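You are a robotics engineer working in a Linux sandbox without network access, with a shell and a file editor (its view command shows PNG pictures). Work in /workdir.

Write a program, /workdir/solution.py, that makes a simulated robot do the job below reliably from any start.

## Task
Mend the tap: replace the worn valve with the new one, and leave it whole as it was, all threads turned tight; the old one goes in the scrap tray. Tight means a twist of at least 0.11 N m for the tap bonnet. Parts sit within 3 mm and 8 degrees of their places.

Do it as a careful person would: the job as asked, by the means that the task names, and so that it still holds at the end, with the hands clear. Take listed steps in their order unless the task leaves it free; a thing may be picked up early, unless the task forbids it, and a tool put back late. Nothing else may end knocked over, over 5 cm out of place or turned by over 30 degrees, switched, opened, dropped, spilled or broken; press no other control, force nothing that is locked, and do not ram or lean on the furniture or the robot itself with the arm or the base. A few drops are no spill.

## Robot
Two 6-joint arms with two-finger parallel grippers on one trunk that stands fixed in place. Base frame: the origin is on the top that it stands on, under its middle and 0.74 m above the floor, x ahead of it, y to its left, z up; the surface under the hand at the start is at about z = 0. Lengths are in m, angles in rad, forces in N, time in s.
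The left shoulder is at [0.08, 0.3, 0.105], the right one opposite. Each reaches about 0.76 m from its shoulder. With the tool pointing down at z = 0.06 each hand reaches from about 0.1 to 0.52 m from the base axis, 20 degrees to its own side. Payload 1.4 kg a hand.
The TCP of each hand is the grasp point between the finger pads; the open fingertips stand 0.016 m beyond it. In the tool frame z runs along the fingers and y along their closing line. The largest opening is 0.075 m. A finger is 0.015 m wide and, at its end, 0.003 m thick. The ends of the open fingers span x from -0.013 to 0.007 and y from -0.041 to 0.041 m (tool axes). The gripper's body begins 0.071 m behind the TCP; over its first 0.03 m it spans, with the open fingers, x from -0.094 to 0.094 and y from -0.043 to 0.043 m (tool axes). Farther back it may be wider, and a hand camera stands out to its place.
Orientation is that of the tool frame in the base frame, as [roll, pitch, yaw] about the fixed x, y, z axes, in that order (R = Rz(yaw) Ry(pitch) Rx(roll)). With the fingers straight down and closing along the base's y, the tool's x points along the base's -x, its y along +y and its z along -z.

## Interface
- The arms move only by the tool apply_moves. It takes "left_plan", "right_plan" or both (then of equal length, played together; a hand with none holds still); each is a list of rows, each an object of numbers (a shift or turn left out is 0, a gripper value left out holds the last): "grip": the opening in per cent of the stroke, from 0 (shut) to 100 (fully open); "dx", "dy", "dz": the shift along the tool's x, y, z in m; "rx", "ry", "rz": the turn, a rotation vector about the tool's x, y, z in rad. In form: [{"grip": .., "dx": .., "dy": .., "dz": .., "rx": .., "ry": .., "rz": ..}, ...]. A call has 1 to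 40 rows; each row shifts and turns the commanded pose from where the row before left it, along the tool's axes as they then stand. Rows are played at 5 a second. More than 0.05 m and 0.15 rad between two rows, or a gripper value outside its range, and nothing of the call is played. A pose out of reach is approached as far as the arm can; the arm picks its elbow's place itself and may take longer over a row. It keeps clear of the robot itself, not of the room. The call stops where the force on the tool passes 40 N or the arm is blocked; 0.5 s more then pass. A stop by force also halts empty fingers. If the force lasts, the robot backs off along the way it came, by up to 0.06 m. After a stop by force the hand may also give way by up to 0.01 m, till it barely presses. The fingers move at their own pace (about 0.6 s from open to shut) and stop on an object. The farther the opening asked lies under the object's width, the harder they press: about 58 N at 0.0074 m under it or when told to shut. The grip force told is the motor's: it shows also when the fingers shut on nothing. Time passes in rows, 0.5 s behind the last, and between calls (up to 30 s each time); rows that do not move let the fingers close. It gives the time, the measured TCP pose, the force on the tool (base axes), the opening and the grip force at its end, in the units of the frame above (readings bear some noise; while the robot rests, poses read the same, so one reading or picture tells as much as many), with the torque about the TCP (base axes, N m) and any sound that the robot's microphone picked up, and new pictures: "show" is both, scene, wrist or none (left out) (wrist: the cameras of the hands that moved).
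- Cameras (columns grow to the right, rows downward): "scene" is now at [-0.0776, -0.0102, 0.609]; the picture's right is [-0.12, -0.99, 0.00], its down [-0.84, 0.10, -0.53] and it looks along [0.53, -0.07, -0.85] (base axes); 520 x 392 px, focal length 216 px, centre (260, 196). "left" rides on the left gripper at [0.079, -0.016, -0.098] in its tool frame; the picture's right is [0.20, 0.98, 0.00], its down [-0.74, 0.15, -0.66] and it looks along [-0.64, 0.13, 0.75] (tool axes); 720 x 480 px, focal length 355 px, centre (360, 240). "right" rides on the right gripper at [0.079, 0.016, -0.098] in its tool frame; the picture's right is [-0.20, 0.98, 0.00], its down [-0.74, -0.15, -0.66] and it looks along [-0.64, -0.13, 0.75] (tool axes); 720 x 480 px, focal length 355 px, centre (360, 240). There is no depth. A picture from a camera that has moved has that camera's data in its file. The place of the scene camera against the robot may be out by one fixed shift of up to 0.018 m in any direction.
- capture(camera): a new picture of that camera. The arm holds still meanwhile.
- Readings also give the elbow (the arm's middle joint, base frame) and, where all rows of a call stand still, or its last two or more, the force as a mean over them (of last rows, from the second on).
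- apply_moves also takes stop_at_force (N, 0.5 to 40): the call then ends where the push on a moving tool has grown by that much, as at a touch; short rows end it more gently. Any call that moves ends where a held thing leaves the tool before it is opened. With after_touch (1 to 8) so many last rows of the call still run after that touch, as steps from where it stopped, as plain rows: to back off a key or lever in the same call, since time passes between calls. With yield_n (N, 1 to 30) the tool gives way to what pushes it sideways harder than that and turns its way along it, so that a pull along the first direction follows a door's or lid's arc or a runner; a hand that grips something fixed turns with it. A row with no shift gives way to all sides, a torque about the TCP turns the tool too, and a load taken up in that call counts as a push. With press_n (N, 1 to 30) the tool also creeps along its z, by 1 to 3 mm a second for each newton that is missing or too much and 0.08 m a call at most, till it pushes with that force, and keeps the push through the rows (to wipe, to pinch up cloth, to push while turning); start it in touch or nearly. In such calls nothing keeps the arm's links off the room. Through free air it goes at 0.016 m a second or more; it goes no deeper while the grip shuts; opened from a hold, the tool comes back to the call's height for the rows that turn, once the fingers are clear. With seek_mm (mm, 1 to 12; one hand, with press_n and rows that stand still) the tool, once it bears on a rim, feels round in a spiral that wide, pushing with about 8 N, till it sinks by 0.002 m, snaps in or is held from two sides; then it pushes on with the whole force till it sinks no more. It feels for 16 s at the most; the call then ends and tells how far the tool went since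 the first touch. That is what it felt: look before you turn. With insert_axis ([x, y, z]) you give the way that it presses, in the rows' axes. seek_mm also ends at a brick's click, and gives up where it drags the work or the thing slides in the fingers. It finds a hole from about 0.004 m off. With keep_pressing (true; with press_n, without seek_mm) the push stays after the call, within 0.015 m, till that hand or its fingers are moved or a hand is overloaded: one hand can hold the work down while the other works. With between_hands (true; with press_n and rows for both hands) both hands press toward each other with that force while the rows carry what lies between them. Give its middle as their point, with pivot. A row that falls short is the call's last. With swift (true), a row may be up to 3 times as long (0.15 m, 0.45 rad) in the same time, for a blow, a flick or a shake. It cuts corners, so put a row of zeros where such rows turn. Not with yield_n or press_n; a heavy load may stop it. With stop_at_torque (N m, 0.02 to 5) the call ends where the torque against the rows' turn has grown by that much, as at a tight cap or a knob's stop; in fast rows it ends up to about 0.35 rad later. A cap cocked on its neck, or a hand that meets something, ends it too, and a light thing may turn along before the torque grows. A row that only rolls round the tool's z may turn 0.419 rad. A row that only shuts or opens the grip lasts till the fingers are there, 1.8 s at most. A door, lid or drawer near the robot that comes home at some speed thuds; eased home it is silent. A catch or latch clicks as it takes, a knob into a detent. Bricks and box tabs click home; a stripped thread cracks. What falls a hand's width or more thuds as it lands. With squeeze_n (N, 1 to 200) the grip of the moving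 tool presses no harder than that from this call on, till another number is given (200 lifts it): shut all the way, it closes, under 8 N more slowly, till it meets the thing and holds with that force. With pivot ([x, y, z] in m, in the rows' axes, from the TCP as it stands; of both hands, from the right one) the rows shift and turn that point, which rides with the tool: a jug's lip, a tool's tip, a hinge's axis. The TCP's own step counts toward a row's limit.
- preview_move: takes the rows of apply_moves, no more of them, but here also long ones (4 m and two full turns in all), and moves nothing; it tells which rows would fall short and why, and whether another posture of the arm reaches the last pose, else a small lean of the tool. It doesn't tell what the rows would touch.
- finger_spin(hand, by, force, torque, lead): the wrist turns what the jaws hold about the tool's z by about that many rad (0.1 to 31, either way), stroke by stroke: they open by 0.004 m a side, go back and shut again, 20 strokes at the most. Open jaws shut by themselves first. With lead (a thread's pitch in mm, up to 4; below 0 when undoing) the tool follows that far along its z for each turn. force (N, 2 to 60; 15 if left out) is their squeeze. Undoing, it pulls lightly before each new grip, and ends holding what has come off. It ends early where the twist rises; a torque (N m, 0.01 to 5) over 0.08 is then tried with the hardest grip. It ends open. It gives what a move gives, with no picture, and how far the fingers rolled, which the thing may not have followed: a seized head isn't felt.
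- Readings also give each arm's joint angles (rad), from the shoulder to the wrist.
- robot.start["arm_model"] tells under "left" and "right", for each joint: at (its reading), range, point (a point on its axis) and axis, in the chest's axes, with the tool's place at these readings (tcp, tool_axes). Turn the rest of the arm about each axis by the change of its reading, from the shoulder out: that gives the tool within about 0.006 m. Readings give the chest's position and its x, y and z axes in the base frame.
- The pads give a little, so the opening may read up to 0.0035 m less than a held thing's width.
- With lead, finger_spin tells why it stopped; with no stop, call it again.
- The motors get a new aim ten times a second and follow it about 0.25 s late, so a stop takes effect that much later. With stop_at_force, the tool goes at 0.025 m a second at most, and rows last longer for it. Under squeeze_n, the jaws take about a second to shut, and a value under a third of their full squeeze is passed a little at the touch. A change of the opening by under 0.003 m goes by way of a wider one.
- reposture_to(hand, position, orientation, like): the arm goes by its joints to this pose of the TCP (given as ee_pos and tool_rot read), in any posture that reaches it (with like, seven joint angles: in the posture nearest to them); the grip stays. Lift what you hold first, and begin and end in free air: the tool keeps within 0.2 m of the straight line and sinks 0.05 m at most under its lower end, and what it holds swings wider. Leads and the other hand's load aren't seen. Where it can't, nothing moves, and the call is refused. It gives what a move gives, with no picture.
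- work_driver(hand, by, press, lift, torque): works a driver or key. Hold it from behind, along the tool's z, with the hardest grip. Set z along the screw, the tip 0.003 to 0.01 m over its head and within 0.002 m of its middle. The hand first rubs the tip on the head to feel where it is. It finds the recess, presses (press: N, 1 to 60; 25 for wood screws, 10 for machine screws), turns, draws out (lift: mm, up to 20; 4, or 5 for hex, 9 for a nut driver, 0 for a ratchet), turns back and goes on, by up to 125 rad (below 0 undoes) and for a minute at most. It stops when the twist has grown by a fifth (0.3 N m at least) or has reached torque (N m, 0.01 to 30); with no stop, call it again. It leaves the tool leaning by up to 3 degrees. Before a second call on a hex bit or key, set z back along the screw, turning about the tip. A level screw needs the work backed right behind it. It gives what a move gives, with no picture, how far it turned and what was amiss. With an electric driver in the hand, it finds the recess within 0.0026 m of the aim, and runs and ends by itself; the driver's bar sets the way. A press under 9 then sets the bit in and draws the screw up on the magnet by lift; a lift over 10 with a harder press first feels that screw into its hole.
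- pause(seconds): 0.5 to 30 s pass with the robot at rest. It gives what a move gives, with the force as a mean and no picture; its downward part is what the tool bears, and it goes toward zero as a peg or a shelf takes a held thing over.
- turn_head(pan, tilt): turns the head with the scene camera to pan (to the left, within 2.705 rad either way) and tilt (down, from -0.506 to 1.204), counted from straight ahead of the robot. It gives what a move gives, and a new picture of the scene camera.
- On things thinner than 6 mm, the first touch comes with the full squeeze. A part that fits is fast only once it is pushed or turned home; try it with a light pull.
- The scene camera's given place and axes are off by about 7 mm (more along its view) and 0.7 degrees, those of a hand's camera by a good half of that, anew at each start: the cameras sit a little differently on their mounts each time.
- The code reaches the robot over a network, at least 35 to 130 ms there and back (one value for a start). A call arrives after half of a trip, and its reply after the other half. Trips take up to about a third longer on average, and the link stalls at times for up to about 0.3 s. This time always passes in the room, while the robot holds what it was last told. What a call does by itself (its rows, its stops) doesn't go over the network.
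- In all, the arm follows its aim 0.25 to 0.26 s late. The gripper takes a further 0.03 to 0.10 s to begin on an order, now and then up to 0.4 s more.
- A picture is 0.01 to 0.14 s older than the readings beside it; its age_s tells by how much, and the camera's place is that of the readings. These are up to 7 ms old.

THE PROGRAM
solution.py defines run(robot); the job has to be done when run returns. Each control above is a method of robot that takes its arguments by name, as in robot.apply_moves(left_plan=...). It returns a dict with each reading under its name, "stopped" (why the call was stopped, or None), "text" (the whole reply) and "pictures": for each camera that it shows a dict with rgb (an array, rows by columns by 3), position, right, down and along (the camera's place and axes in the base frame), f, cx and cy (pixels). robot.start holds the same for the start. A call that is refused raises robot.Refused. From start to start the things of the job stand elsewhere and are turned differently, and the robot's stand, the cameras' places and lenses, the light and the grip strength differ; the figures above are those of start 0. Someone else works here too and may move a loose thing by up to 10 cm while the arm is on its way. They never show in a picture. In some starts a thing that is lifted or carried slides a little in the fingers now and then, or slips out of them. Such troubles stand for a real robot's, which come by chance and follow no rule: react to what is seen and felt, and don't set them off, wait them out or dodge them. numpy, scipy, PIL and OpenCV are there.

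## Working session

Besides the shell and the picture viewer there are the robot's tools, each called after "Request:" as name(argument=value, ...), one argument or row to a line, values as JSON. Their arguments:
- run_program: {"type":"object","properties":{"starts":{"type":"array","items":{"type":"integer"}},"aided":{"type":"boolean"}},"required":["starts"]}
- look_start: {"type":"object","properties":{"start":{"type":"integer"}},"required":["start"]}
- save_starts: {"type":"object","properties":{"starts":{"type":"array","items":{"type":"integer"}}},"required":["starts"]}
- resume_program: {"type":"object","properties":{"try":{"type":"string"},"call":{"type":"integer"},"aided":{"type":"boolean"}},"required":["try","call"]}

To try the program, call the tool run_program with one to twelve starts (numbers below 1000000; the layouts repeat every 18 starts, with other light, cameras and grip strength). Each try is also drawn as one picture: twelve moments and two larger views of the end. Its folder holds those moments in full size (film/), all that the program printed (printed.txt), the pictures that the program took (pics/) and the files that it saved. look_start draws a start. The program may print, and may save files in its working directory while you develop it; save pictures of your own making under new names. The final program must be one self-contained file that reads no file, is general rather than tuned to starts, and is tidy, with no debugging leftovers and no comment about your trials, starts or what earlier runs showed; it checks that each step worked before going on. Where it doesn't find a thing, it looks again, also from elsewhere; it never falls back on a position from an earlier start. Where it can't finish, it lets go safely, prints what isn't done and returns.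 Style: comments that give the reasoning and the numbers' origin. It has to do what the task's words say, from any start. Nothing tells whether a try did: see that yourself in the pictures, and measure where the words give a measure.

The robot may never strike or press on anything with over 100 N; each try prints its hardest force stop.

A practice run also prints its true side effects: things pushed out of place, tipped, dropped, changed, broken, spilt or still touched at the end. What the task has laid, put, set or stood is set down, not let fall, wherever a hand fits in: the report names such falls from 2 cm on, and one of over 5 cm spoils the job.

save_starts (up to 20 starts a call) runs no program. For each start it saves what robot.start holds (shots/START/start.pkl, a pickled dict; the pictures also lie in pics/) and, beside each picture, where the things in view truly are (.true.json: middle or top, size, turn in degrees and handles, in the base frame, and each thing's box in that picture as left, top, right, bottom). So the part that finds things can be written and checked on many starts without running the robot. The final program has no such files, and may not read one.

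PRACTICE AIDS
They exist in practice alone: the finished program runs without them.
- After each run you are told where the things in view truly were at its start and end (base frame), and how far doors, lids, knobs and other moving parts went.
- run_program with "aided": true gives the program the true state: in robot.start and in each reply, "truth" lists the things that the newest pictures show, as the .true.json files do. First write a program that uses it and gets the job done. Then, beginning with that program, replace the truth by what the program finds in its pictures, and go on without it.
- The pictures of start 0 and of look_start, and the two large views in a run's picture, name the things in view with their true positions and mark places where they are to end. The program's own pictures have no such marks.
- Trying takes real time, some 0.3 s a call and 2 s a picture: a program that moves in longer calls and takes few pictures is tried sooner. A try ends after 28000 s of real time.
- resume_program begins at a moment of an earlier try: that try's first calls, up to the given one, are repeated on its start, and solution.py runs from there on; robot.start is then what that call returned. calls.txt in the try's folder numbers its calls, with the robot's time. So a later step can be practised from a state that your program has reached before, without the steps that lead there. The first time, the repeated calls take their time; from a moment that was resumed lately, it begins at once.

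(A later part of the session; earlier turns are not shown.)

```bash
cd /workdir && ls && ls src dev old && wc -l src/*.py
```

```text
dev
old
pics
runs
shots
solution.py
src
start0
dev:
V.pkl
am0.py
ba.py
bundle.py
cands.py
e1.py
e2.py
e3.py
e4.py
e5.py
e6.py
e7.py
e8.py
ed.py
fing.py
fing2.py
finger.pkl
geo.py
held.py
kfit.py
kfit2.py
kfit3.py
kfit4.py
kin.py
lg.py
lib0.py
lib1.py
mk.sh
mont.py
moves.py
off1.py
off2.py
show.sh
slides.py
sum.sh
t1.py
t2.py
tail.py
twist.py
vz.py
x1.py
x_drop1.py

old:
src_015
src_020

src:
00_head.py
10_arm.py
20_shape.py
25_models.py
30_view.py
40_eyes.py
50_bench.py
60_hand.py
70_job.py
  109 src/00_head.py
  203 src/10_arm.py
   86 src/20_shape.py
  125 src/25_models.py
  208 src/30_view.py
  266 src/40_eyes.py
   53 src/50_bench.py
  128 src/60_hand.py
  392 src/70_job.py
 1570 total
```

```bash
cd /workdir && cat src/00_head.py src/10_arm.py src/20_shape.py src/25_models.py
```

```text
"""Mend the dispenser tap: swap its worn valve for the new one."""
from contextlib import suppress
from functools import cached_property

import cv2
import numpy as np
from scipy.ndimage import gaussian_filter1d
from scipy.spatial import ConvexHull

MM = 1e-3
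UP = np.array([0.0, 0.0, 1.0])


class Trouble(Exception):
    """A step did not work; the text says which."""


# ---------------------------------------------------------------- poses

def rot(v):
    """The rotation matrix of a rotation vector."""
    return cv2.Rodrigues(np.asarray(v, float))[0]


def rotvec(R):
    """The rotation vector of a matrix that turns by less than half a turn."""
    w = np.array([R[2, 1] - R[1, 2], R[0, 2] - R[2, 0], R[1, 0] - R[0, 1]]) / 2
    size = np.linalg.norm(w)
    return w * np.arctan2(size, (np.trace(R) - 1) / 2) / max(size, 1e-12)


def pose(p=(0, 0, 0), R=np.eye(3)):
    T = np.eye(4)
    T[:3, :3], T[:3, 3] = R, p
    return T


def upright(p, yaw=0.0):
    return pose(p, rot(UP * yaw))


def inv(T):
    return pose(-T[:3, 3] @ T[:3, :3], T[:3, :3].T)


def carried(T, points):
    return np.asarray(points) @ T[:3, :3].T + T[:3, 3]


def nudged(T, d):
    """T shifted by d[:3] and turned about its own origin by d[3:]."""
    return pose(T[:3, 3] + d[:3], rot(d[3:]) @ T[:3, :3])


def gap(A, B):
    """The nudge that takes A to B."""
    return np.r_[B[:3, 3] - A[:3, 3], rotvec(B[:3, :3] @ A[:3, :3].T)]


def raised(T, height):
    return pose(T[:3, 3] + UP * height, T[:3, :3])


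def wrap(angle):
    return (angle + np.pi) % (2 * np.pi) - np.pi


def tool_at(p, yaw, pitch=0.0):
    """Fingers down, the camera behind them as seen along yaw; pitch swings them forward."""
    return pose(p, rot(UP * yaw) @ rot([0, -pitch, 0]) @ np.diag([-1.0, 1.0, -1.0]))


def heading(T):
    return np.arctan2(T[1, 0], T[0, 0])


def lying(T):
    return T[2, 2] < 0.7


def askew(in_hand):
    """The angle between a part's axis and the fingers."""
    return np.arccos(np.clip(-in_hand[2, 2], -1, 1))


def yaw_of(tool):
    return np.arctan2(-tool[0, 1], tool[1, 1])


def damped(J, miss, damping):
    """The least-squares step that makes up a miss."""
    return np.linalg.solve(J.T @ J + damping * np.eye(J.shape[1]), J.T @ miss)


def grid(*axes):
    return np.stack(np.meshgrid(*axes, indexing="ij"), -1).reshape(-1, len(axes))


def spread(sideways, height, tilt, yaw=0.001):
    """The covariance of a pose from its errors in mm and rad."""
    return np.diag(np.r_[np.array([sideways, sideways, height]) * MM, tilt, tilt, yaw] ** 2)


def frame_of(picture):
    """A camera's pose as told; the told axes are rounded, so they are squared up."""
    u, _, v = np.linalg.svd(np.array([picture[k] for k in ("right", "down", "along")]).T)
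    return pose(picture["position"], u @ v)


# ---------------------------------------------------------------- the arm

JOINTS = [0, 1, 3, 4, 5, 6]  # the third of the seven readings is a dummy
# Friction keeps each joint about this far behind its aim (rad). The first
# figure includes that joint's gear play, which its motor does not read.
LAG = np.array([8.0, 8.0, 8.0, 6.0, 5.0, 3.0]) * 1e-3
PLAY = 2.5e-3
STROKE = 75 * MM
# What the pictures have to teach, as slices of one vector: the joints' zero
# errors, the arm's shift on the bench, the camera's seat, the tap's place.
ZEROS, SHIFT, SEAT, TAP = slice(0, 6), slice(6, 9), slice(9, 15), slice(15, 17)


class Arm:
    """The right arm. Poses going in and out are true ones, over a bench at z = 0."""

    def __init__(self, robot):
        self.robot = robot
        start = robot.start
        model, chest = start["arm_model"]["right"], np.array(start["chest position"])
        self.home = np.array(model["at"])[JOINTS]
        self.limits = np.array(model["range"])[JOINTS]
        self.points = np.array(model["point"])[JOINTS] + chest
        self.axes = np.array(model["axis"])[JOINTS]
        self.axes /= np.linalg.norm(self.axes, axis=1)[:, None]
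        u, _, v = np.linalg.svd(np.array(model["tool_axes"]).T)
        self.tcp = pose(np.array(model["tcp"]) + chest, u @ v)
        self.q = np.array(start["right_joint angles"])[JOINTS]
        self.heard = ""
        self.read(start)
        self.aim = self.q.copy()
        self.mount = inv(self.fk(self.q)[0]) @ frame_of(start["pictures"]["right"])
        # The brief gives 2 to 6 degrees but only some millimetres at the
        # fingertips, so the shift is expected to cancel most of the zero errors.
        errors = np.r_[[0.04] * 6, [0.007] * 3, [0.004] * 3, [0.007] * 3, [0.02] * 2]
        mix = np.eye(17)
        mix[SHIFT, ZEROS] = -self.fk(self.ik(tool_at([0.25, -0.2, 0.1], 0.5), self.q))[1][:3]
        self.state, self.cov = np.zeros(17), mix @ np.diag(errors ** 2) @ mix.T

    def fk(self, q):
        """The tool's pose and Jacobian in the maker's model."""
        R, t = np.eye(3), np.zeros(3)
        points, axes = np.empty((6, 3)), np.empty((6, 3))
        for i in range(6):
            points[i], axes[i] = R @ self.points[i] + t, R @ self.axes[i]
            R = R @ rot(self.axes[i] * (q[i] - self.home[i]))
            t = points[i] - R @ self.points[i]
        T = pose(t, R) @ self.tcp
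        return T, np.vstack([np.cross(axes, T[:3, 3] - points).T, axes.T])

    def ik(self, T, q, stop=np.inf):
        """Newton's steps from q. Where the wrist would bend beyond stop, the tool leans instead."""
        for _ in range(40):
            now, J = self.fk(q)
            miss = gap(now, T)
            step = damped(J, miss, 1e-6)
            if q[3] + step[3] > stop:
                miss -= J[:, 3] * (stop - q[3])
                J[:3, 3] = 0
                step = damped(J, miss, 1e-6)
                step[3] = stop - q[3]
            size = np.abs(step).max()
            q = q + step * 0.4 / max(size, 0.4)
            if size < 1e-5:
                break
        return q

    def read(self, reply):
        """Joints are worked out from the pose reading, which has more digits than theirs."""
        roll, pitch, yaw = reply["right_tool_rot"]
        R = rot([0, 0, yaw]) @ rot([0, pitch, 0]) @ rot([roll, 0, 0])
        q = self.ik(pose(reply["right_ee_pos"], R), np.array(reply["right_joint angles"])[JOINTS])
        q[0] = np.clip(self.q[0], q[0] - PLAY, q[0] + PLAY)
        self.reply, self.q, self.width = reply, q, reply["right_width"]
        self.heard += str(reply.get("heard", ""))

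    def tool(self, state=None):
        state = self.state if state is None else state
        return pose(state[SHIFT]) @ self.fk(self.q + state[ZEROS])[0]

    def seat(self, state=None):
        """The camera's pose in the tool's frame."""
        return nudged(self.mount, (self.state if state is None else state)[SEAT])

    def bearing(self, p):
        """The direction of a point from the arm's foot."""
        return np.arctan2(p[1] - self.points[0, 1], p[0] - self.points[0, 0])

    def solve(self, T, q=None, lean=False):
        """The joints for a true pose. High up, the wrist cannot point straight down: lean allows for that."""
        if q is None:
            bearing = self.bearing(T[:3, 3])
            q = np.array([bearing, 0.2, 1.8, 1.1, 1.57, wrap(bearing - yaw_of(T))])
        zeros = self.state[ZEROS]
        stop = self.limits[3, 1] + zeros[3] - 0.025 if lean else np.inf
        return self.ik(pose(-self.state[SHIFT]) @ T, q + zeros, stop) - zeros

    def room(self, q):
        """How far the nearest joint is from its stop."""
        return min((q - self.limits[:, 0]).min(), (self.limits[:, 1] - q).min())

    def rows(self, aims):
        """Rows from the present aim through these joint aims."""
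        rows, before = [], self.fk(self.aim)[0]
        for q in aims:
            after = self.fk(q)[0]
            step = inv(before) @ after
            rows.append(dict(zip(("dx", "dy", "dz", "rx", "ry", "rz"),
                                 np.r_[step[:3, 3], rotvec(step[:3, :3])].tolist())))
            before = after
        return rows

    def split(self, before, after):
        """Joint aims up to after, close enough for a row each (0.05 m, 0.15 rad)."""
        d = gap(self.fk(before)[0], self.fk(after)[0])
        if np.linalg.norm(d[:3]) < 0.048 and np.linalg.norm(d[3:]) < 0.147:
            return [after]
        return self.split(before, (before + after) / 2) + self.split((before + after) / 2, after)

    def play(self, aims, opening=None, **options):
        """Run through joint aims, 40 rows to a call."""
        path = [q for before, after in zip([self.aim] + aims, aims) for q in self.split(before, after)]
        for first in range(0, len(path), 40):
            aims = path[first:first + 40]
            rows = self.rows(aims)
            if opening is not None:
                rows[0]["grip"] = min(100.0, 100 * opening / STROKE)
            try:
                self.read(self.robot.apply_moves(right_plan=rows, **options))
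            except self.robot.Refused as refusal:
                raise Trouble(f"a move was refused: {refusal}") from refusal
            self.aim = aims[-1]
            if self.reply["stopped"] or "out of reach" in self.reply["text"]:
                self.aim = self.q.copy()
                raise Trouble(f"a move ended early: {self.reply['stopped'] or 'out of reach'}")

    def follow(self, poses, opening=None, free=True, **options):
        """One row per pose; each joint's aim leads by its lag on the side it moves to."""
        q, lead, aims = self.q, self.aim - self.q, []
        for T in poses:
            after = self.solve(T, q, lean=True)
            step = after - q
            lead = np.clip(lead + np.sign(step) * np.maximum(np.abs(step) - 0.001, 0) * 4, -LAG, LAG)
            aims.append(np.clip(after + lead, self.limits[:, 0] + 0.005, self.limits[:, 1] - 0.005))
            q = after
        self.play(aims, opening, **options)
        if free:
            # The robot's own aim cannot be read and drifts from this one. In
            # free air the lead has to be the expected one, which sets it right.
            self.aim = self.aim - np.clip((self.aim - self.q - lead) / 2, -0.004, 0.004)

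    def move(self, T, pace=20 * MM, **options):
        """Go straight to T, at so much a row."""
        now = self.tool()
        d = gap(now, T)
        n = int(max(np.linalg.norm(d[:3]) / pace, np.linalg.norm(d[3:]) / 0.12)) + 1
        self.follow([nudged(now, d * k / n) for k in range(1, n + 1)], **options)

    def trim(self, T, within=0.8 * MM, tip=(0, 0, 0)):
        """Bring a point of the tool to where it is in pose T, to within so much sideways.

        The joints stick and slip in jumps of 3 to 7 mrad, up to 1.5 mm each.
        So only three are used, the shoulder for the height and two of the
        wrist for the rest, and each is urged on a little until it has gone.
        """
        used = [1, 3, 4]
        for _ in range(14):
            tool, J = self.tool(), self.fk(self.q + self.state[ZEROS])[1]
            J = (J[:3] + np.cross(J[3:].T, tool[:3, :3] @ tip).T)[:, used]
            miss = carried(T, tip) - carried(tool, tip)
            need = damped(J, miss, 4e-4)
            urged = np.abs(need) * np.linalg.norm(J, axis=0) > [1.2 * MM, within, within]
            if not urged.any():
                return
            way, size = np.sign(need), np.minimum(np.abs(need), 0.008)
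            lead = (self.aim - self.q)[used]
            more = way * np.minimum(np.maximum(way * lead + np.maximum(size, 0.0025), 0.003 + size), 0.03)
            aim = self.aim.copy()
            aim[used] = self.q[used] + np.where(urged, more, lead)
            self.play([np.clip(aim, *self.limits.T)])

    def dip(self, depth):
        """Sink by the shoulder alone. At the tap's height that goes straight down, without sideways jumps."""
        turn = -depth / self.fk(self.q)[1][2, 1]
        aims = [self.aim.copy() for _ in range(3)]
        for k, aim in enumerate(aims):
            aim[1] = self.q[1] + np.sign(turn) * LAG[1] + turn * (k + 1) / 3
        self.play(aims)

    def relax(self, opening=None, **options):
        """Aim at where the arm is, so that it stays there when the fingers move."""
        self.play([self.q.copy()] * (1 if opening is None else 3), opening, **options)

    def grip(self, opening, **options):
        self.play([self.aim, self.aim], opening, **options)

    def learn(self, G, d, prior, after):
        """Kalman update from a fit that moved G @ state by d and narrowed prior to after."""
        K = self.cov @ G.T @ np.linalg.inv(prior)
        self.state = self.state + K @ d
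        self.cov = self.cov - K @ (prior - after) @ K.T


# ---------------------------------------------------------------- shapes and their edges

def circle(r, z, n):
    a = np.linspace(0, 2 * np.pi, n, endpoint=False)
    return (np.c_[r * np.cos(a), r * np.sin(a), np.full(n, z)],
            np.c_[-np.sin(a), np.cos(a), np.zeros(n)])


class Shape:
    """Sample points on a rigid thing's edges, and the convex pieces that hide them.

    Sizes go in as millimetres. They were measured once, by fitting these
    same edges to pictures from many sides.
    """

    def __init__(self):
        self.points, self.tangents = np.empty((0, 3)), np.empty((0, 3))
        self.double = np.empty(0, bool)
        self.outlines, self.solids, self.corners = [], [], []

    def edge(self, points, tangents, double=False):
        """double: a chamfer or wire, which shows as a thin line rather than as a step."""
        self.points = np.vstack([self.points, points * MM])
        self.tangents = np.vstack([self.tangents, tangents])
        self.double = np.r_[self.double, np.full(len(points), double)]

    def line(self, a, b, n, double=False):
        a, b = np.array(a, float), np.array(b, float)
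        along = (np.arange(n)[:, None] + 0.5) / n
        self.edge(a + (b - a) * along, np.tile((b - a) / np.linalg.norm(b - a), (n, 1)), double)

    def ring(self, r, z, n, frame=np.eye(4), double=False):
        points, tangents = circle(r, z, n)
        self.edge(carried(frame, points), tangents @ frame[:3, :3].T, double)

    def solid(self, corners):
        corners = np.array(corners, float) * MM
        planes = ConvexHull(corners).equations
        self.solids.append(planes[np.unique(planes.round(5), axis=0, return_index=True)[1]])
        self.corners.append(corners)

    def box(self, xs, ys, zs):
        self.solid([[x, y, z] for x in xs for y in ys for z in zs])

    def rod(self, r, z0, z1, n=0, frame=np.eye(4), top=None):
        """A cylinder, or a cone with that top radius; n samples on each flank."""
        self.solid(carried(frame, np.vstack([circle(r, z0, 20)[0], circle(top or r, z1, 20)[0]])))
        if n:
            self.outlines.append((r, z0 + (z1 - z0) * (np.arange(n) + 0.5) / n, frame))

    def add(self, other, height):
        """Take in another shape, standing at a height (m) on this one's axis."""
        self.edge((other.points + UP * height) / MM, other.tangents, other.double)
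        self.outlines += [(r, z + height / MM, frame) for r, z, frame in other.outlines]
        for corners in other.corners:
            self.solid((corners + UP * height) / MM)

    def hides(self, points, eye):
        """Which points lie behind a solid, by over 0.3 mm, as seen from the eye."""
        hidden = np.zeros(len(points), bool)
        for planes in self.solids:
            height = points @ planes[:, :3].T + planes[:, 3] + 0.3 * MM
            slope = (eye - points) @ planes[:, :3].T
            cut = -height / np.where(slope == 0, 1e-12, slope)
            hidden |= np.where(slope < 0, cut, 0).max(1) < np.where(slope >= 0, cut, 1).min(1)
        return hidden

    def distance(self, points):
        """A lower bound on how far the nearest of the points is from the solids."""
        return min((points @ planes[:, :3].T + planes[:, 3]).max(1).min() for planes in self.solids)

    def seen(self, eye):
        """The edges in sight of an eye, all in the thing's own frame."""
        points, tangents, double = [self.points], [self.tangents], [self.double]
        for r, heights, frame in self.outlines:
            x, y, _ = carried(inv(frame), eye / MM)
            for a in np.arctan2(y, x) + np.array([-1, 1]) * np.arccos(min(r / np.hypot(x, y), 1)):
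                flank = np.array([r * np.cos(a), r * np.sin(a), 0]) + np.outer(heights, UP)
                points.append(carried(frame, flank) * MM)
                tangents.append(np.tile(frame[:3, 2], (len(heights), 1)))
                double.append(np.zeros(len(heights), bool))
        points, tangents, double = np.vstack(points), np.vstack(tangents), np.concatenate(double)
        keep = ~self.hides(points, eye)
        return points[keep], tangents[keep], double[keep]


RIM = 95.5 * MM  # the top of the tap's open neck


def finger_shape(width):
    """Both fingers at an opening, in the tool's frame. Corners: x, thickness, z."""
    corners = np.array([[3.6, 0.3, 16.9], [5.1, 2.6, 16.3], [5.3, 7.4, -11.4], [5.0, 25.7, -54.9],
                        [-8.1, -0.5, 13.8], [-49.5, 2.0, -32.8],
                        [5.3, 0.7, -11.4], [5.0, 2.5, -54.9], [-30.5, 1.0, -11.4],
                        [-24.0, 7.4, -11.4], [-6.5, 2.6, 13.8], [-49.5, 18.0, -44.0]])
    shape = Shape()
    for side in (-1, 1):
        c = (corners + [0, width / MM / 2, 0]) * [1, side, 1]
        for a, b, n in ((0, 1, 2), (1, 2, 10), (2, 3, 16), (0, 4, 4), (4, 5, 16)):
            inset = (c[b] - c[a]) * (0.3 if n == 2 else 0.1)
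            shape.line(c[a] + inset, c[b] - inset, n)
        shape.solid(c[[0, 1, 2, 4, 6, 8, 9, 10]])
        shape.solid(c[[2, 3, 5, 6, 7, 8, 9, 11]])
    return shape


def stand_shape(bare):
    """The tap's body on its bracket, about the point of the bench under its axis."""
    shape = Shape()
    x0, x1, y = -12.3, 58.9, 44.7
    plate = [(x0, -y, 3), (x0, y, 3), (x1, y, 3), (x1, -y, 3)]
    for a, b in zip(plate, plate[1:] + plate[:1]):
        shape.line(a, b, 24, double=True)
    for x in (-3.7, 33.4):
        for y in (-36, 36):
            shape.ring(3.6, 4.8, 10, pose([x, y, 0]))
    front, back, y, top = 44.0, 47.0, 34.5, 87.8
    shape.box((front, back), (-y, y), (0, top))
    for x in (front, back):
        shape.line((x, -y, top), (x, y, top), 24, double=True)
    for side in (-y, y):
        shape.line((front, side, 6), (front, side, top), 16, double=True)
    inlet = pose([0, 0, 68.3], np.array([[0, 0, 1.0], [1, 0, 0], [0, 1, 0]]))
    shape.rod(8.9, 16, 39.3, 8, inlet)
    shape.rod(16.8, 39.3, front, frame=inlet)
    shape.rod(15.5, back, back + 8, frame=inlet)
    shape.ring(16.8, 39.3, 30, inlet)
    shape.ring(16.8, front - 0.5, 30, inlet)
    shape.rod(15.9, 65, 84, 6)
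    shape.ring(15.9, 65, 40)
    shape.rod(6.7, 37, 65)
    shape.ring(6.7, 37, 16)
    if bare:
        shape.rod(13.2, 84, RIM / MM)
        shape.ring(11.2, RIM / MM, 40)
    return shape


def valve_shape():
    shape = Shape()
    shape.rod(10.5, 1.5, 15, 6)
    shape.rod(10.4, 1.5, 0, top=9.2)
    shape.rod(4.45, 15, 45, 10)
    for r, z, n in ((10.5, 1.5, 32), (10.5, 15, 32), (4.45, 15, 12), (4.45, 45, 16), (3.0, 47, 10)):
        shape.ring(r, z, n)
    return shape


def spring_shape():
    shape = Shape()
    shape.rod(6.35, 0.8, 21.0, 8)
    shape.ring(6.35, 0.5, 24)
    shape.ring(6.35, 21.3, 24)
    return shape


def bonnet_shape():
    shape = Shape()
    shape.rod(17.9, 0, 21.4, 8)
    shape.rod(17.7, 21.4, 26, top=11)
    shape.rod(10.75, 26, 40.6, 5)
    for r, z, n in ((18.0, 0, 40), (18.4, 21.3, 40), (10.75, 40.6, 30), (9.8, 41.8, 30)):
        shape.ring(r, z, n)
    return shape


def lever_shape():
    """The hub, with the blade toward -x."""
    shape = Shape()
    shape.rod(14.3, 0, 15.4, 6)
    shape.ring(14.3, 0, 40)
    shape.ring(14.3, 15.4, 40)
    blade = [(-13, 7.2), (-36, 10.2), (-40.5, 7)]
    shape.solid([[x, side * y, z] for x, y in blade for side in (-1, 1) for z in (11.1, 16.4)])
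    for z in (11.1, 16.4):
        shape.line((-40.5, -5, z), (-40.5, 5, z), 4)
        for side in (-1, 1):
            shape.line((-15, side * 7.55, z), (-35, side * 10.1, z), 8)
    return shape


def tray_shape():
    shape = Shape()
    for side in (-1, 1):
        shape.box((side * 39.5, side * 42.5), (-55, 55), (0, 25))
        shape.box((-42.5, 42.5), (side * 52, side * 55), (0, 25))
    return shape


def leaflet_shape():
    """An A3 sheet that leans back from its foot, made wider since its ends are not looked for."""
    shape = Shape()
    shape.solid([[x, y, z] for x, z in ((0, 0), (130, 265), (200, 0)) for y in (-400, 400)])
    return shape


def hand_points(opening):
    """Points all over the fingers, the gripper's under side and the camera (tool's frame)."""
    half, points = opening / MM / 2, []
    for z in np.linspace(-45, 16, 8):
        back = np.interp(z, [-45, -33, 14], [-60, -50, -8])
        thick = np.interp(z, [-55, -11, 16], [26, 7.5, 2.6])
        points.append(grid(np.linspace(back, 5, 5), [-half - thick, -half, half, half + thick], [z]))
    xs = np.linspace(-94, 10, 9)
    points.append(grid(xs, np.linspace(-1, 1, 9) * (half + 26), [-45]))
    points.append(grid(xs, [-46, 46], [-62, -80, -100]))
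    points.append(grid(np.linspace(68, 96, 3), np.linspace(2, 30, 3), [-87]))
    return np.vstack(points) * MM
```

```bash
cd /workdir && cat src/30_view.py src/40_eyes.py
```

```text
# ---------------------------------------------------------------- pictures

# Scratches and soft shadows stay under this slope of log brightness per pixel; outlines exceed it.
PLAIN = 0.045


class View:
    """One picture, its camera's pose, and the known things that may hide others."""

    def __init__(self, picture, camera):
        self.rgb = np.asarray(picture["rgb"])[..., :3].astype(np.float32)
        self.f, self.camera = picture["f"], camera
        self.centre = np.array([picture["cx"], picture["cy"]]) - 0.5  # pixel centres count from 0
        # Logarithms make an edge's strength independent of light and colour cast.
        self.log = np.log(cv2.GaussianBlur(self.rgb, (0, 0), 0.6) + 20)
        self.light, self.tint = self.log.mean(2), self.log[..., 0] - self.log[..., 2]
        self.screens = {}

    def project(self, points):
        local = carried(inv(self.camera), points)
        return self.f * local[..., :2] / np.maximum(local[..., 2:], 1e-3) + self.centre

    def rays(self, pixels):
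        flat = (np.asarray(pixels, float) - self.centre) / self.f
        return np.concatenate([flat, np.ones_like(flat[..., :1])], -1) @ self.camera[:3, :3].T

    def on_level(self, pixels, z):
        """Where the rays through pixels come down to a height."""
        rays, eye = self.rays(pixels), self.camera[:3, 3]
        return eye + rays * (z - eye[2]) / np.minimum(rays[..., 2:], -1e-3)

    def within(self, pixels, margin=4):
        size = np.array(self.rgb.shape[1::-1])
        return ((pixels > margin) & (pixels < size - margin)).all(-1)

    def sample(self, image, points, outside=0.0):
        """An image of this picture's size, read where points show in it."""
        pixels = self.project(points)
        inside = self.within(pixels, 1)
        columns, rows = np.round(pixels * inside[:, None]).astype(int).T
        return np.where(inside, image[rows, columns], outside)

    def gradients(self):
        return [cv2.Sobel(self.log, cv2.CV_32F, *axis) / 8 for axis in ((1, 0), (0, 1))]

    @cached_property
    def slope(self):
        gx, gy = self.gradients()
        return np.sqrt((gx * gx + gy * gy).mean(2))

    def edges(self, shape, T):
        """A shape's edges in sight: points, pixels, normals in the picture, double or not."""
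        eye = self.camera[:3, 3]
        points, tangents, double = shape.seen(carried(inv(T), eye))
        points, tangents = carried(T, points), tangents @ T[:3, :3].T
        pixels = self.project(points)
        along = self.project(points + 1e-4 * tangents) - pixels
        along /= np.linalg.norm(along, axis=1)[:, None] + 1e-12
        keep = self.within(pixels)
        # A screen's own edge would be taken for the shape's within about 1 mm of it.
        sideways = np.cross(tangents, points - eye)
        sideways *= MM / (np.linalg.norm(sideways, axis=1)[:, None] + 1e-12)
        for screen, place in self.screens.values():
            for side in (-1, 1) if screen is not shape else ():
                local = carried(inv(place), (points + side * sideways)[keep])
                keep[keep] = ~screen.hides(local, carried(inv(place), eye))
        return points[keep], pixels[keep], np.c_[-along[:, 1], along[:, 0]][keep], double[keep]

    def profiles(self, pixels, normals, reach):
        """The picture across each edge point, in half pixels, averaged over 5 px along it."""
        across = np.arange(-reach - 0.5, reach + 0.6, 0.5)
        along = np.arange(-2, 3)[:, None] * normals[:, None, None, ::-1] * [1, -1]
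        spots = pixels[:, None, None] + across[:, None, None] * normals[:, None, None] + along
        spots = spots.reshape(len(pixels), -1, 2).astype(np.float32)
        values = cv2.remap(self.log, spots, None, cv2.INTER_LINEAR, borderMode=cv2.BORDER_REPLICATE)
        return across[1:-1], values.reshape(len(pixels), -1, 5, 3).mean(2)

    def nearest_steps(self, pixels, normals, double, blur):
        """For each edge point the offset of the likeliest step, and a weight for its clearness."""
        across, values = self.profiles(pixels, normals, int(2.5 * blur + 2))
        step = np.sqrt(((values[:, 2:] - values[:, :-2]) ** 2).mean(2))
        step[double] = np.sqrt(gaussian_filter1d(step[double] ** 2, 2.0, axis=1))
        inner = step[:, 1:-1]
        peak = (inner >= step[:, :-2]) & (inner > step[:, 2:])
        merit = peak * inner / (inner + 0.05) * np.exp(-0.5 * (across[1:-1] / blur) ** 2)
        i, k = np.arange(len(step)), merit.argmax(1) + 1
        a, b, c = step[i, k - 1], step[i, k], step[i, k + 1]
        offset = across[k] + np.clip(0.25 * (a - c) / np.minimum(a - 2 * b + c, -1e-9), -0.25, 0.25)
        return offset, (merit.max(1) > 0) * b ** 2 / (b ** 2 + 0.03 ** 2)

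    def fit(self, shape, T, prior, first=None, blurs=(3.0, 2.0, 1.2, 0.8, 0.8)):
        """Nudge a shape from T until its edges lie on the picture's.

        Gives the nudge of T, its covariance, and the share of edge points
        that found a clear step within 0.8 px.
        """
        d = np.zeros(6) if first is None else first
        cov, share, stiffness = prior, 0.0, np.linalg.inv(prior)
        for blur in blurs:
            now = nudged(T, d)
            points, pixels, normals, double = self.edges(shape, now)
            if len(points) < 12:
                return d, prior, 0.0
            offset, clear = self.nearest_steps(pixels, normals, double, blur)
            J = np.array([((self.project(carried(nudged(now, e) @ inv(now), points)) - pixels)
                           * normals).sum(1) for e in 1e-5 * np.eye(6)]).T / 1e-5
            change = np.zeros(6)
            for _ in range(4):
                miss = offset - J @ change
                weight = clear / (1 + (2 * miss / blur) ** 2) / blur ** 2
                cov = np.linalg.inv(J.T @ (weight[:, None] * J) + stiffness)
                change = cov @ (J.T @ (weight * offset) - stiffness @ d)
            d = gap(T, nudged(now, change))
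            share = (clear * (np.abs(offset - J @ change) < 0.8)).mean()
        return d, cov, share

    @cached_property
    def edge_maps(self):
        """For eight directions, how much each pixel looks like an edge with that normal."""
        gx, gy = self.gradients()
        xx, xy, yy = (gx * gx).mean(2), (gx * gy).mean(2), (gy * gy).mean(2)
        maps = []
        for a in np.arange(8) * np.pi / 8:
            c, s = np.float32(np.cos(a)), np.float32(np.sin(a))
            across = np.sqrt(np.maximum(c * c * xx + 2 * c * s * xy + s * s * yy, 0))
            along = np.sqrt(np.maximum(xx + yy - across ** 2, 0))
            maps.append(cv2.GaussianBlur((across / (across + along + 0.02)) ** 2, (0, 0), 1.0))
        return maps

    def slide(self, shape, T, reach):
        """The mean edge likeness for each shift of the shape's picture, up to reach px."""
        _, pixels, normals, _ = self.edges(shape, T)
        kinds = np.round(np.arctan2(normals[:, 1], normals[:, 0]) * 8 / np.pi).astype(int) % 8
        size = 2 * reach + 1
        score = np.zeros((size, size), np.float32)
        for (x, y), kind in zip(pixels, kinds):
            score += cv2.getRectSubPix(self.edge_maps[kind], (size, size), (x, y))
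        return score / max(len(pixels), 12)

    def search(self, shape, T, nudges, reach):
        """The best of these nudges, each also slid across the picture: a start for fit."""
        best = (-1.0, None)
        for d in nudges:
            now = nudged(T, d)
            score = self.slide(shape, now, reach)
            if score.max() > best[0]:
                y, x = np.array(np.unravel_index(score.argmax(), score.shape)) - reach
                swung = self.camera @ pose(R=rot([-y / self.f, x / self.f, 0])) @ inv(self.camera)
                best = (score.max(), gap(T, swung @ now))
        return best[1]

    def painted(self, things, margin):
        """A mask of (shape, pose) pairs, grown by so many pixels."""
        mask = np.zeros(self.rgb.shape[:2], np.uint8)
        for shape, place in things:
            for corners in shape.corners:
                corners = carried(place, corners)
                if carried(inv(self.camera), corners)[:, 2].min() > 0.01:
                    outline = cv2.convexHull(self.project(corners).round().astype(np.int32))
                    cv2.fillConvexPoly(mask, outline, 1)
        return cv2.dilate(mask, np.ones((2 * margin + 1,) * 2, np.uint8)) > 0

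    def covered(self, margin, but=None):
        return self.painted([screen for screen in self.screens.values() if screen[0] is not but], margin)

    def in_sight(self, shape, T):
        """The share of a shape's edges that neither the screens nor the picture's border hide."""
        facing = shape.seen(carried(inv(T), self.camera[:3, 3]))[0]
        return len(self.edges(shape, T)[0]) / max(len(facing), 1)

    def front(self, T, r, z0, z1):
        """Points on the near side of a cylinder about a pose's z (mm)."""
        x, y, _ = carried(inv(T), self.camera[:3, 3])
        a, z = grid(np.arctan2(y, x) + np.array([-0.25, 0, 0.25]), np.arange(z0, z1)).T
        return carried(T, np.c_[r * np.cos(a), r * np.sin(a), z] * MM)

    def plain(self, mask):
        """The share of a mask that shows bare bench: smooth, and lighter than the black robot."""
        return ((self.slope < PLAIN) & (self.rgb.max(2) > 45))[mask].mean() if mask.any() else 0.0

    def alone(self, shape, T):
        """How plain the picture is all round a shape."""
        band = self.painted([(shape, T)], 10) & ~self.painted([(shape, T)], 4)
        return self.plain(band & ~self.covered(4, shape))

    def usual(self, image, points, but):
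        """The median of an image over those points that no other screen hides."""
        keep = self.within(self.project(points))
        for screen, place in self.screens.values():
            if screen is not but:
                keep &= ~screen.hides(carried(inv(place), points), carried(inv(place), self.camera[:3, 3]))
        return np.median(self.sample(image, points[keep])) if keep.any() else np.nan

    def blobs(self, mask, least):
        """The pixels of each patch of a mask, the largest first."""
        count, labels, stats, _ = cv2.connectedComponentsWithStats(mask.astype(np.uint8))
        order = [k for k in 1 + np.argsort(-stats[1:, 4]) if stats[k, 4] >= least]
        return [np.argwhere(labels == k)[:, ::-1] for k in order]

    def blue(self):
        r, g, b = np.moveaxis(self.log, 2, 0)
        return (b - r > 0.4) & (b - g > 0.15)

    def red(self):
        r, g, b = np.moveaxis(self.log, 2, 0)
        return (r - g > 0.45) & (r - b > 0.45) & (g - b < 0.25)


# ---------------------------------------------------------------- knowing where things are

CLEAR = 0.4  # a part counts as seen where this share of its edge points finds a step
SURE = 0.6   # no look-alike gets this share
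STRIPES = 0.055  # the slope across the spring's coils is 0.07 or more
GREY, BROWN, BLUE = (-0.3, 0.35), (0.4, 3), (-3, -0.35)  # ranges of log(red / blue)


class Thing:
    def __init__(self, name, shape):
        self.name, self.shape = name, shape
        self.place = None  # its pose, while it is known to be on the bench
        self.last = None   # where it was when it went missing


class Part(Thing):
    """A part of the tap. Lengths go in as mm.

    seat: its foot's height in the whole tap. entry: the height at which its
    foot, coming down, first meets what it fits. slack: how far off the axis it
    still goes in. width: across the pads. hold: how far over its foot the pads
    take it, which keeps the fingertips 2 mm or more off the bench and the tap's rim.
    rise: how far over its seat it can come to rest.
    """

    def __init__(self, name, shape, seat, entry, slack, width, hold, rise=0, tint=GREY, coiled=False, bladed=False):
        super().__init__(name, shape)
        self.seat, self.entry, self.slack, self.width, self.hold = np.array([seat, entry, slack, width, hold]) * MM
        self.rise, self.tint, self.coiled, self.bladed = rise * MM, tint, coiled, bladed
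        self.opening = max(self.width + 16 * MM, 36 * MM)
        self.corners = np.vstack(shape.corners)
        self.middle = UP * self.corners[:, 2].max() / 2
        # How it can come to rest and still be used: the lever upright, the others also on their side.
        turns = [rot(UP * yaw) for yaw in np.radians(range(0, 360, 15))]
        self.rests = turns if bladed else [np.eye(3)] + [R @ rot([0, np.pi / 2, 0]) for R in turns]
        self.level = self.seat  # its foot's height, while it is on the tap
        self.heading = 0.0      # how far it is turned there
        self.cov = None         # of its place
        self.gripped = None     # its pose in the tool's frame when the fingers shut
        self.in_hand = None     # the same as last seen

    def resting(self, spot, R):
        """Its pose when, turned by R, it touches a level surface with its middle over a spot."""
        return pose(spot - R @ self.middle * [1, 1, 0] - UP * (self.corners @ R[2]).min(), R)

    def looks_right(self, view, T):
        """Does the picture have the part's colour there, and the spring's stripes?"""
        points = carried(T, np.vstack([(c + c.mean(0)) / 2 for c in self.shape.corners]))
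        if self.coiled:
            points = view.front(T, 6, 3, 20)
            if view.usual(view.slope, points, self.shape) < STRIPES:
                return False
        return self.tint[0] < view.usual(view.tint, points, self.shape) < self.tint[1]


class Eyes:
    """The hand's camera, kept true by the fingers and the tap that it sees."""

    def __init__(self, arm, bench, stack, loose, tray):
        self.arm, self.bench, self.tray = arm, bench, tray
        self.stack, self.parts, self.held = stack, stack + loose, None
        self.untouched = len(stack)  # so many parts still sit as they were found
        self.shapes = {}

    def on_bench(self):
        return [thing for thing in self.parts + [self.tray] if thing.place is not None]

    def unstack(self, part):
        self.stack.remove(part)
        self.untouched = min(self.untouched, len(self.stack))

    def tap(self, state=None):
        return pose([*(self.arm.state if state is None else state)[TAP], 0])

    def tap_shape(self, parts):
        key = tuple(part.name for part in parts)
        if key not in self.shapes:
            covered = "bonnet" in key
            self.shapes[key] = shape = stand_shape(bare=not covered)
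            for part in parts[2 if covered else 0:]:
                shape.add(part.shape, part.seat)
        return self.shapes[key]

    def snap(self):
        picture = self.arm.robot.capture(camera="right")["pictures"]["right"]
        return self.aimed(View(picture, None))

    def aimed(self, view):
        """Set a view's camera and screens from what is known now."""
        arm = self.arm
        view.camera = arm.tool() @ arm.seat()
        view.screens = {thing.name: (thing.shape, thing.place) for thing in self.on_bench()}
        view.screens["fingers"] = (finger_shape(arm.width), arm.tool())
        view.screens["tap"] = (self.tap_shape(self.stack[:self.untouched]), self.tap())
        for part in self.stack[self.untouched:]:
            view.screens[part.name] = (part.shape, self.tap() @ upright(UP * part.level, part.heading))
        if self.held:
            view.screens[self.held.name] = (self.held.shape, arm.tool() @ self.held.in_hand)
        return view

    def calibrate(self, view, shape, place, noise, nudges=None, reach=0):
        """Fit a shape whose pose is place(state); learn from it if the fit is a clear one."""
        arm = self.arm
        T, G = place(arm.state), []
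        for e in 1e-5 * np.eye(17):
            state = arm.state + e
            seen_as = view.camera @ inv(arm.tool(state) @ arm.seat(state)) @ place(state)
            G.append(gap(T, seen_as) / 1e-5)
        G = np.array(G).T
        prior = G @ arm.cov @ G.T + noise
        first = None if nudges is None else view.search(shape, T, nudges, reach)
        d, after, share = view.fit(shape, T, prior, first)
        # A wrong fit finds steps under a third of its points at most. 30 lies
        # beyond the 99.99 % point of chi-square with six degrees of freedom.
        good = share > 0.4 and d @ np.linalg.solve(prior, d) < 30
        if good:
            arm.learn(G, d, prior, after)
            self.aimed(view)
        return good

    def see_fingers(self, view, search=False):
        steps = np.arange(-9, 10, 3) * MM
        nudges = [np.r_[d, 0, 0, 0] for d in grid(steps, steps, steps)] if search else None
        shape = view.screens["fingers"][0]
        view.screens = {}
        good = self.calibrate(view, shape, self.arm.tool, spread(0.15, 0.15, 0.001), nudges, 3)
        self.aimed(view)
        return good

    def see_tap(self, view, reach=0):
        shape, nudges = view.screens["tap"][0], None
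        if reach:
            tilts, high = np.radians([-4, -2, 0, 2, 4]), pose(UP * 0.12)
            nudges = [gap(self.tap(), nudged(self.tap() @ high, np.r_[0, 0, d, 0]) @ inv(high))
                      for d in grid(np.array([-8, 0, 8]) * MM, tilts, tilts)]
        elif len(view.edges(shape, self.tap())[0]) < 100:
            return False
        # What the arm's model leaves unexplained from one picture to the next.
        return self.calibrate(view, shape, self.tap, spread(0.35, 0.35, 0.002, 0.002), nudges, reach)

    def look(self):
        view = self.snap()
        self.arm.cov[SHIFT, SHIFT] += np.eye(3) * (0.15 * MM) ** 2
        self.see_tap(view)
        if self.held:
            self.see_held(view)
        return view

    def match(self, view, part, T, prior, reach=0, nudges=np.zeros((1, 6))):
        """Fit a part near T. Gives its pose, covariance and share; the share is 0 for a wrong look."""
        first = view.search(part.shape, T, nudges, reach) if reach else np.zeros(6)
        if part.bladed:
            # The lever's round hub fits at any heading, so its blade gets a search of its own.
            first = view.search(part.shape, T, first + grid(*[[0]] * 5, np.arange(-0.4, 0.41, 0.04)), 3)
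            prior = prior + spread(0, 0, 0, 0.2)
        # A part's size in the picture tells little of its distance: blur and
        # the spring's coils change it. So the fit is free along the line of sight.
        ray = np.r_[carried(T, part.middle) - view.camera[:3, 3], 0, 0, 0]
        loose = prior + np.outer(ray, ray) * (0.04 if part.coiled else 0.01) ** 2
        d, after, share = view.fit(part.shape, T, loose, first)
        share *= part.looks_right(view, nudged(T, d))
        K = prior @ np.linalg.inv(loose)
        return nudged(T, K @ d), prior - K @ (loose - after) @ K.T, share

    def see(self, view, part, reach=0):
        """Is a loose part where it is thought to be? If so, its place gets more exact."""
        T, cov, share = self.match(view, part, part.place, part.cov + spread(0.4, 0.15, 0.003), reach)
        if share > CLEAR:
            part.place, part.cov = T, cov
        return share > CLEAR

    def see_held(self, view):
        """Measure the held part in the fingers. It can slide along the pads and turn between them."""
        part, tool = self.held, self.arm.tool()
        T, (x, y, z) = tool @ part.gripped, tool[:3, :3].T
        ways = np.array([np.r_[x, 0, 0, 0], np.r_[z, 0, 0, 0], np.r_[np.cross(y, (T - tool)[:3, 3]), y]])
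        play = spread(0.3, 0.3, 0.01, 0.2)
        snug, slid = (ways.T @ np.diag(np.square(sizes)) @ ways + play
                      for sizes in ([1.5 * MM, MM, 0.03], [2 * MM, 5 * MM, 0.15]))
        seen, _, share = self.match(view, part, T, snug, 6)
        d = gap(T, seen)
        if share > CLEAR and d @ np.linalg.solve(snug, d) < 16:
            part.in_hand = inv(tool) @ seen
            return True
        nudges = grid([0], np.arange(-4, 13, 4) * MM, np.arange(-0.3, 0.31, 0.1)) @ ways
        seen, _, share = self.match(view, part, T, slid, 12, nudges)
        if share > CLEAR:
            part.in_hand = part.gripped = inv(tool) @ seen
        return share > CLEAR

    def see_on_tap(self, view, part):
        """Does a part stand on the tap's axis? If so, it goes on the stack as it is seen."""
        T = raised(self.tap(), part.seat)
        if part.coiled:
            # Little of the spring's outline shows over the rim. But it is darker than
            # the white neck by 0.6 or more in log brightness, a white stem by under 0.25.
            coils, neck = view.front(T, 6, 11, 21), view.front(self.tap(), 13.2, 85, 94)
            dark = np.median(view.sample(view.light, neck)) - np.median(view.sample(view.light, coils))
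            seen = dark > 0.43 and np.median(view.sample(view.tint, coils)) < GREY[1]
        else:
            fits = [self.match(view, part, raised(T, rise), spread(0.4, 4, 0.005, 0.1))
                    for rise in np.arange(0, part.rise + MM, 2 * MM)]
            T, _, share = max(fits, key=lambda fit: fit[2])
            seen = share > CLEAR
        if seen:
            part.level = np.clip(T[2, 3], part.seat, part.seat + part.rise)
            part.heading = heading(T) * part.bladed
            self.stack.append(part)
        return seen

    def find(self, view, thing, least=SURE):
        """Look all over a picture for the tray or a loose part; gives the share of a find, else 0."""
        if thing is self.tray:
            return float(self.find_tray(view))
        part, guesses = thing, []
        view.screens.pop(part.name, None)
        for spot in self.busy_spots(view, part):
            for R in part.rests:
                T = part.resting(spot * [1, 1, 0], R)
                middle, score = carried(T, part.middle), view.slide(part.shape, T, 24)
                shift = np.array(np.unravel_index(score.argmax(), score.shape))[::-1] - 24
                moved = view.on_level(view.project(middle) + shift, middle[2])
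                guesses.append((score.max(), pose(moved - middle) @ T))
        guesses.sort(key=lambda guess: -guess[0])
        guesses = [T for _, T in guesses[:40] if view.in_sight(part.shape, T) > 0.7]
        fits = [self.match(view, part, T, spread(4, 1.2, 0.01 + 0.05 * lying(T), 0.15)) for T in guesses[:10]]
        # Bits of larger things can pass for a part, but have no bare bench round them.
        for T, cov, share in sorted(fits, key=lambda fit: -fit[2]):
            if share > least and view.alone(part.shape, T) > 0.75:
                part.place, part.cov = T, cov + spread(2, 0.5, 0.01)
                return share
        return 0.0

    def busy_spots(self, view, part):
        """Points of the bench, 40 px apart, near which something unknown of the part's colour shows."""
        tinted = (view.tint > part.tint[0]) & (view.tint < part.tint[1])
        strange = (view.slope > 0.02) & tinted & ~view.covered(5)
        busy = cv2.boxFilter(strange.astype(np.float32), -1, (41, 41), normalize=False)
        anchors = grid(np.arange(20, busy.shape[1], 40), np.arange(20, busy.shape[0], 40))
        spots = view.on_level(anchors[busy[anchors[:, 1], anchors[:, 0]] > 30], part.middle[2])
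        near = np.linalg.norm(spots - view.camera[:3, 3], axis=1) < 0.42
        return spots[near & self.bench.on_top(spots)]

    def find_tray(self, view):
        """The tray's place from a red patch of its size that the picture's border does not cut."""
        for blob in view.blobs(view.red(), 200):
            outline = view.on_level(cv2.convexHull(blob)[:, 0], 12 * MM)[:, :2] / MM
            middle, (a, b), angle = cv2.minAreaRect(outline.astype(np.float32))
            if view.within(blob, 1).all() and 70 < min(a, b) < 115 and 95 < max(a, b) < 145:
                self.tray.place = upright([*np.array(middle) * MM, 0], np.radians(angle + 90 * (a > b)))
                return True
        return False

    def see_tray(self, view):
        """Is the tray's floor red where it is thought to be, as far as it is in sight?"""
        floor = carried(self.tray.place, grid(np.arange(-24, 25, 8), np.arange(-32, 33, 8), [4]) * MM)
        in_sight = view.sample(view.covered(3, self.tray.shape), floor, 1) == 0
        return in_sight.sum() > 8 and view.sample(view.red(), floor[in_sight]).mean() > 0.85

    def see_room(self, view, spot):
        """Is the bench bare within 25 mm of a spot, as far as it is in sight?"""
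        disc = Shape()
        disc.rod(25, 0, 1)
        return view.plain(view.painted([(disc, pose(spot))], 0) & ~view.covered(5)) > 0.95
```

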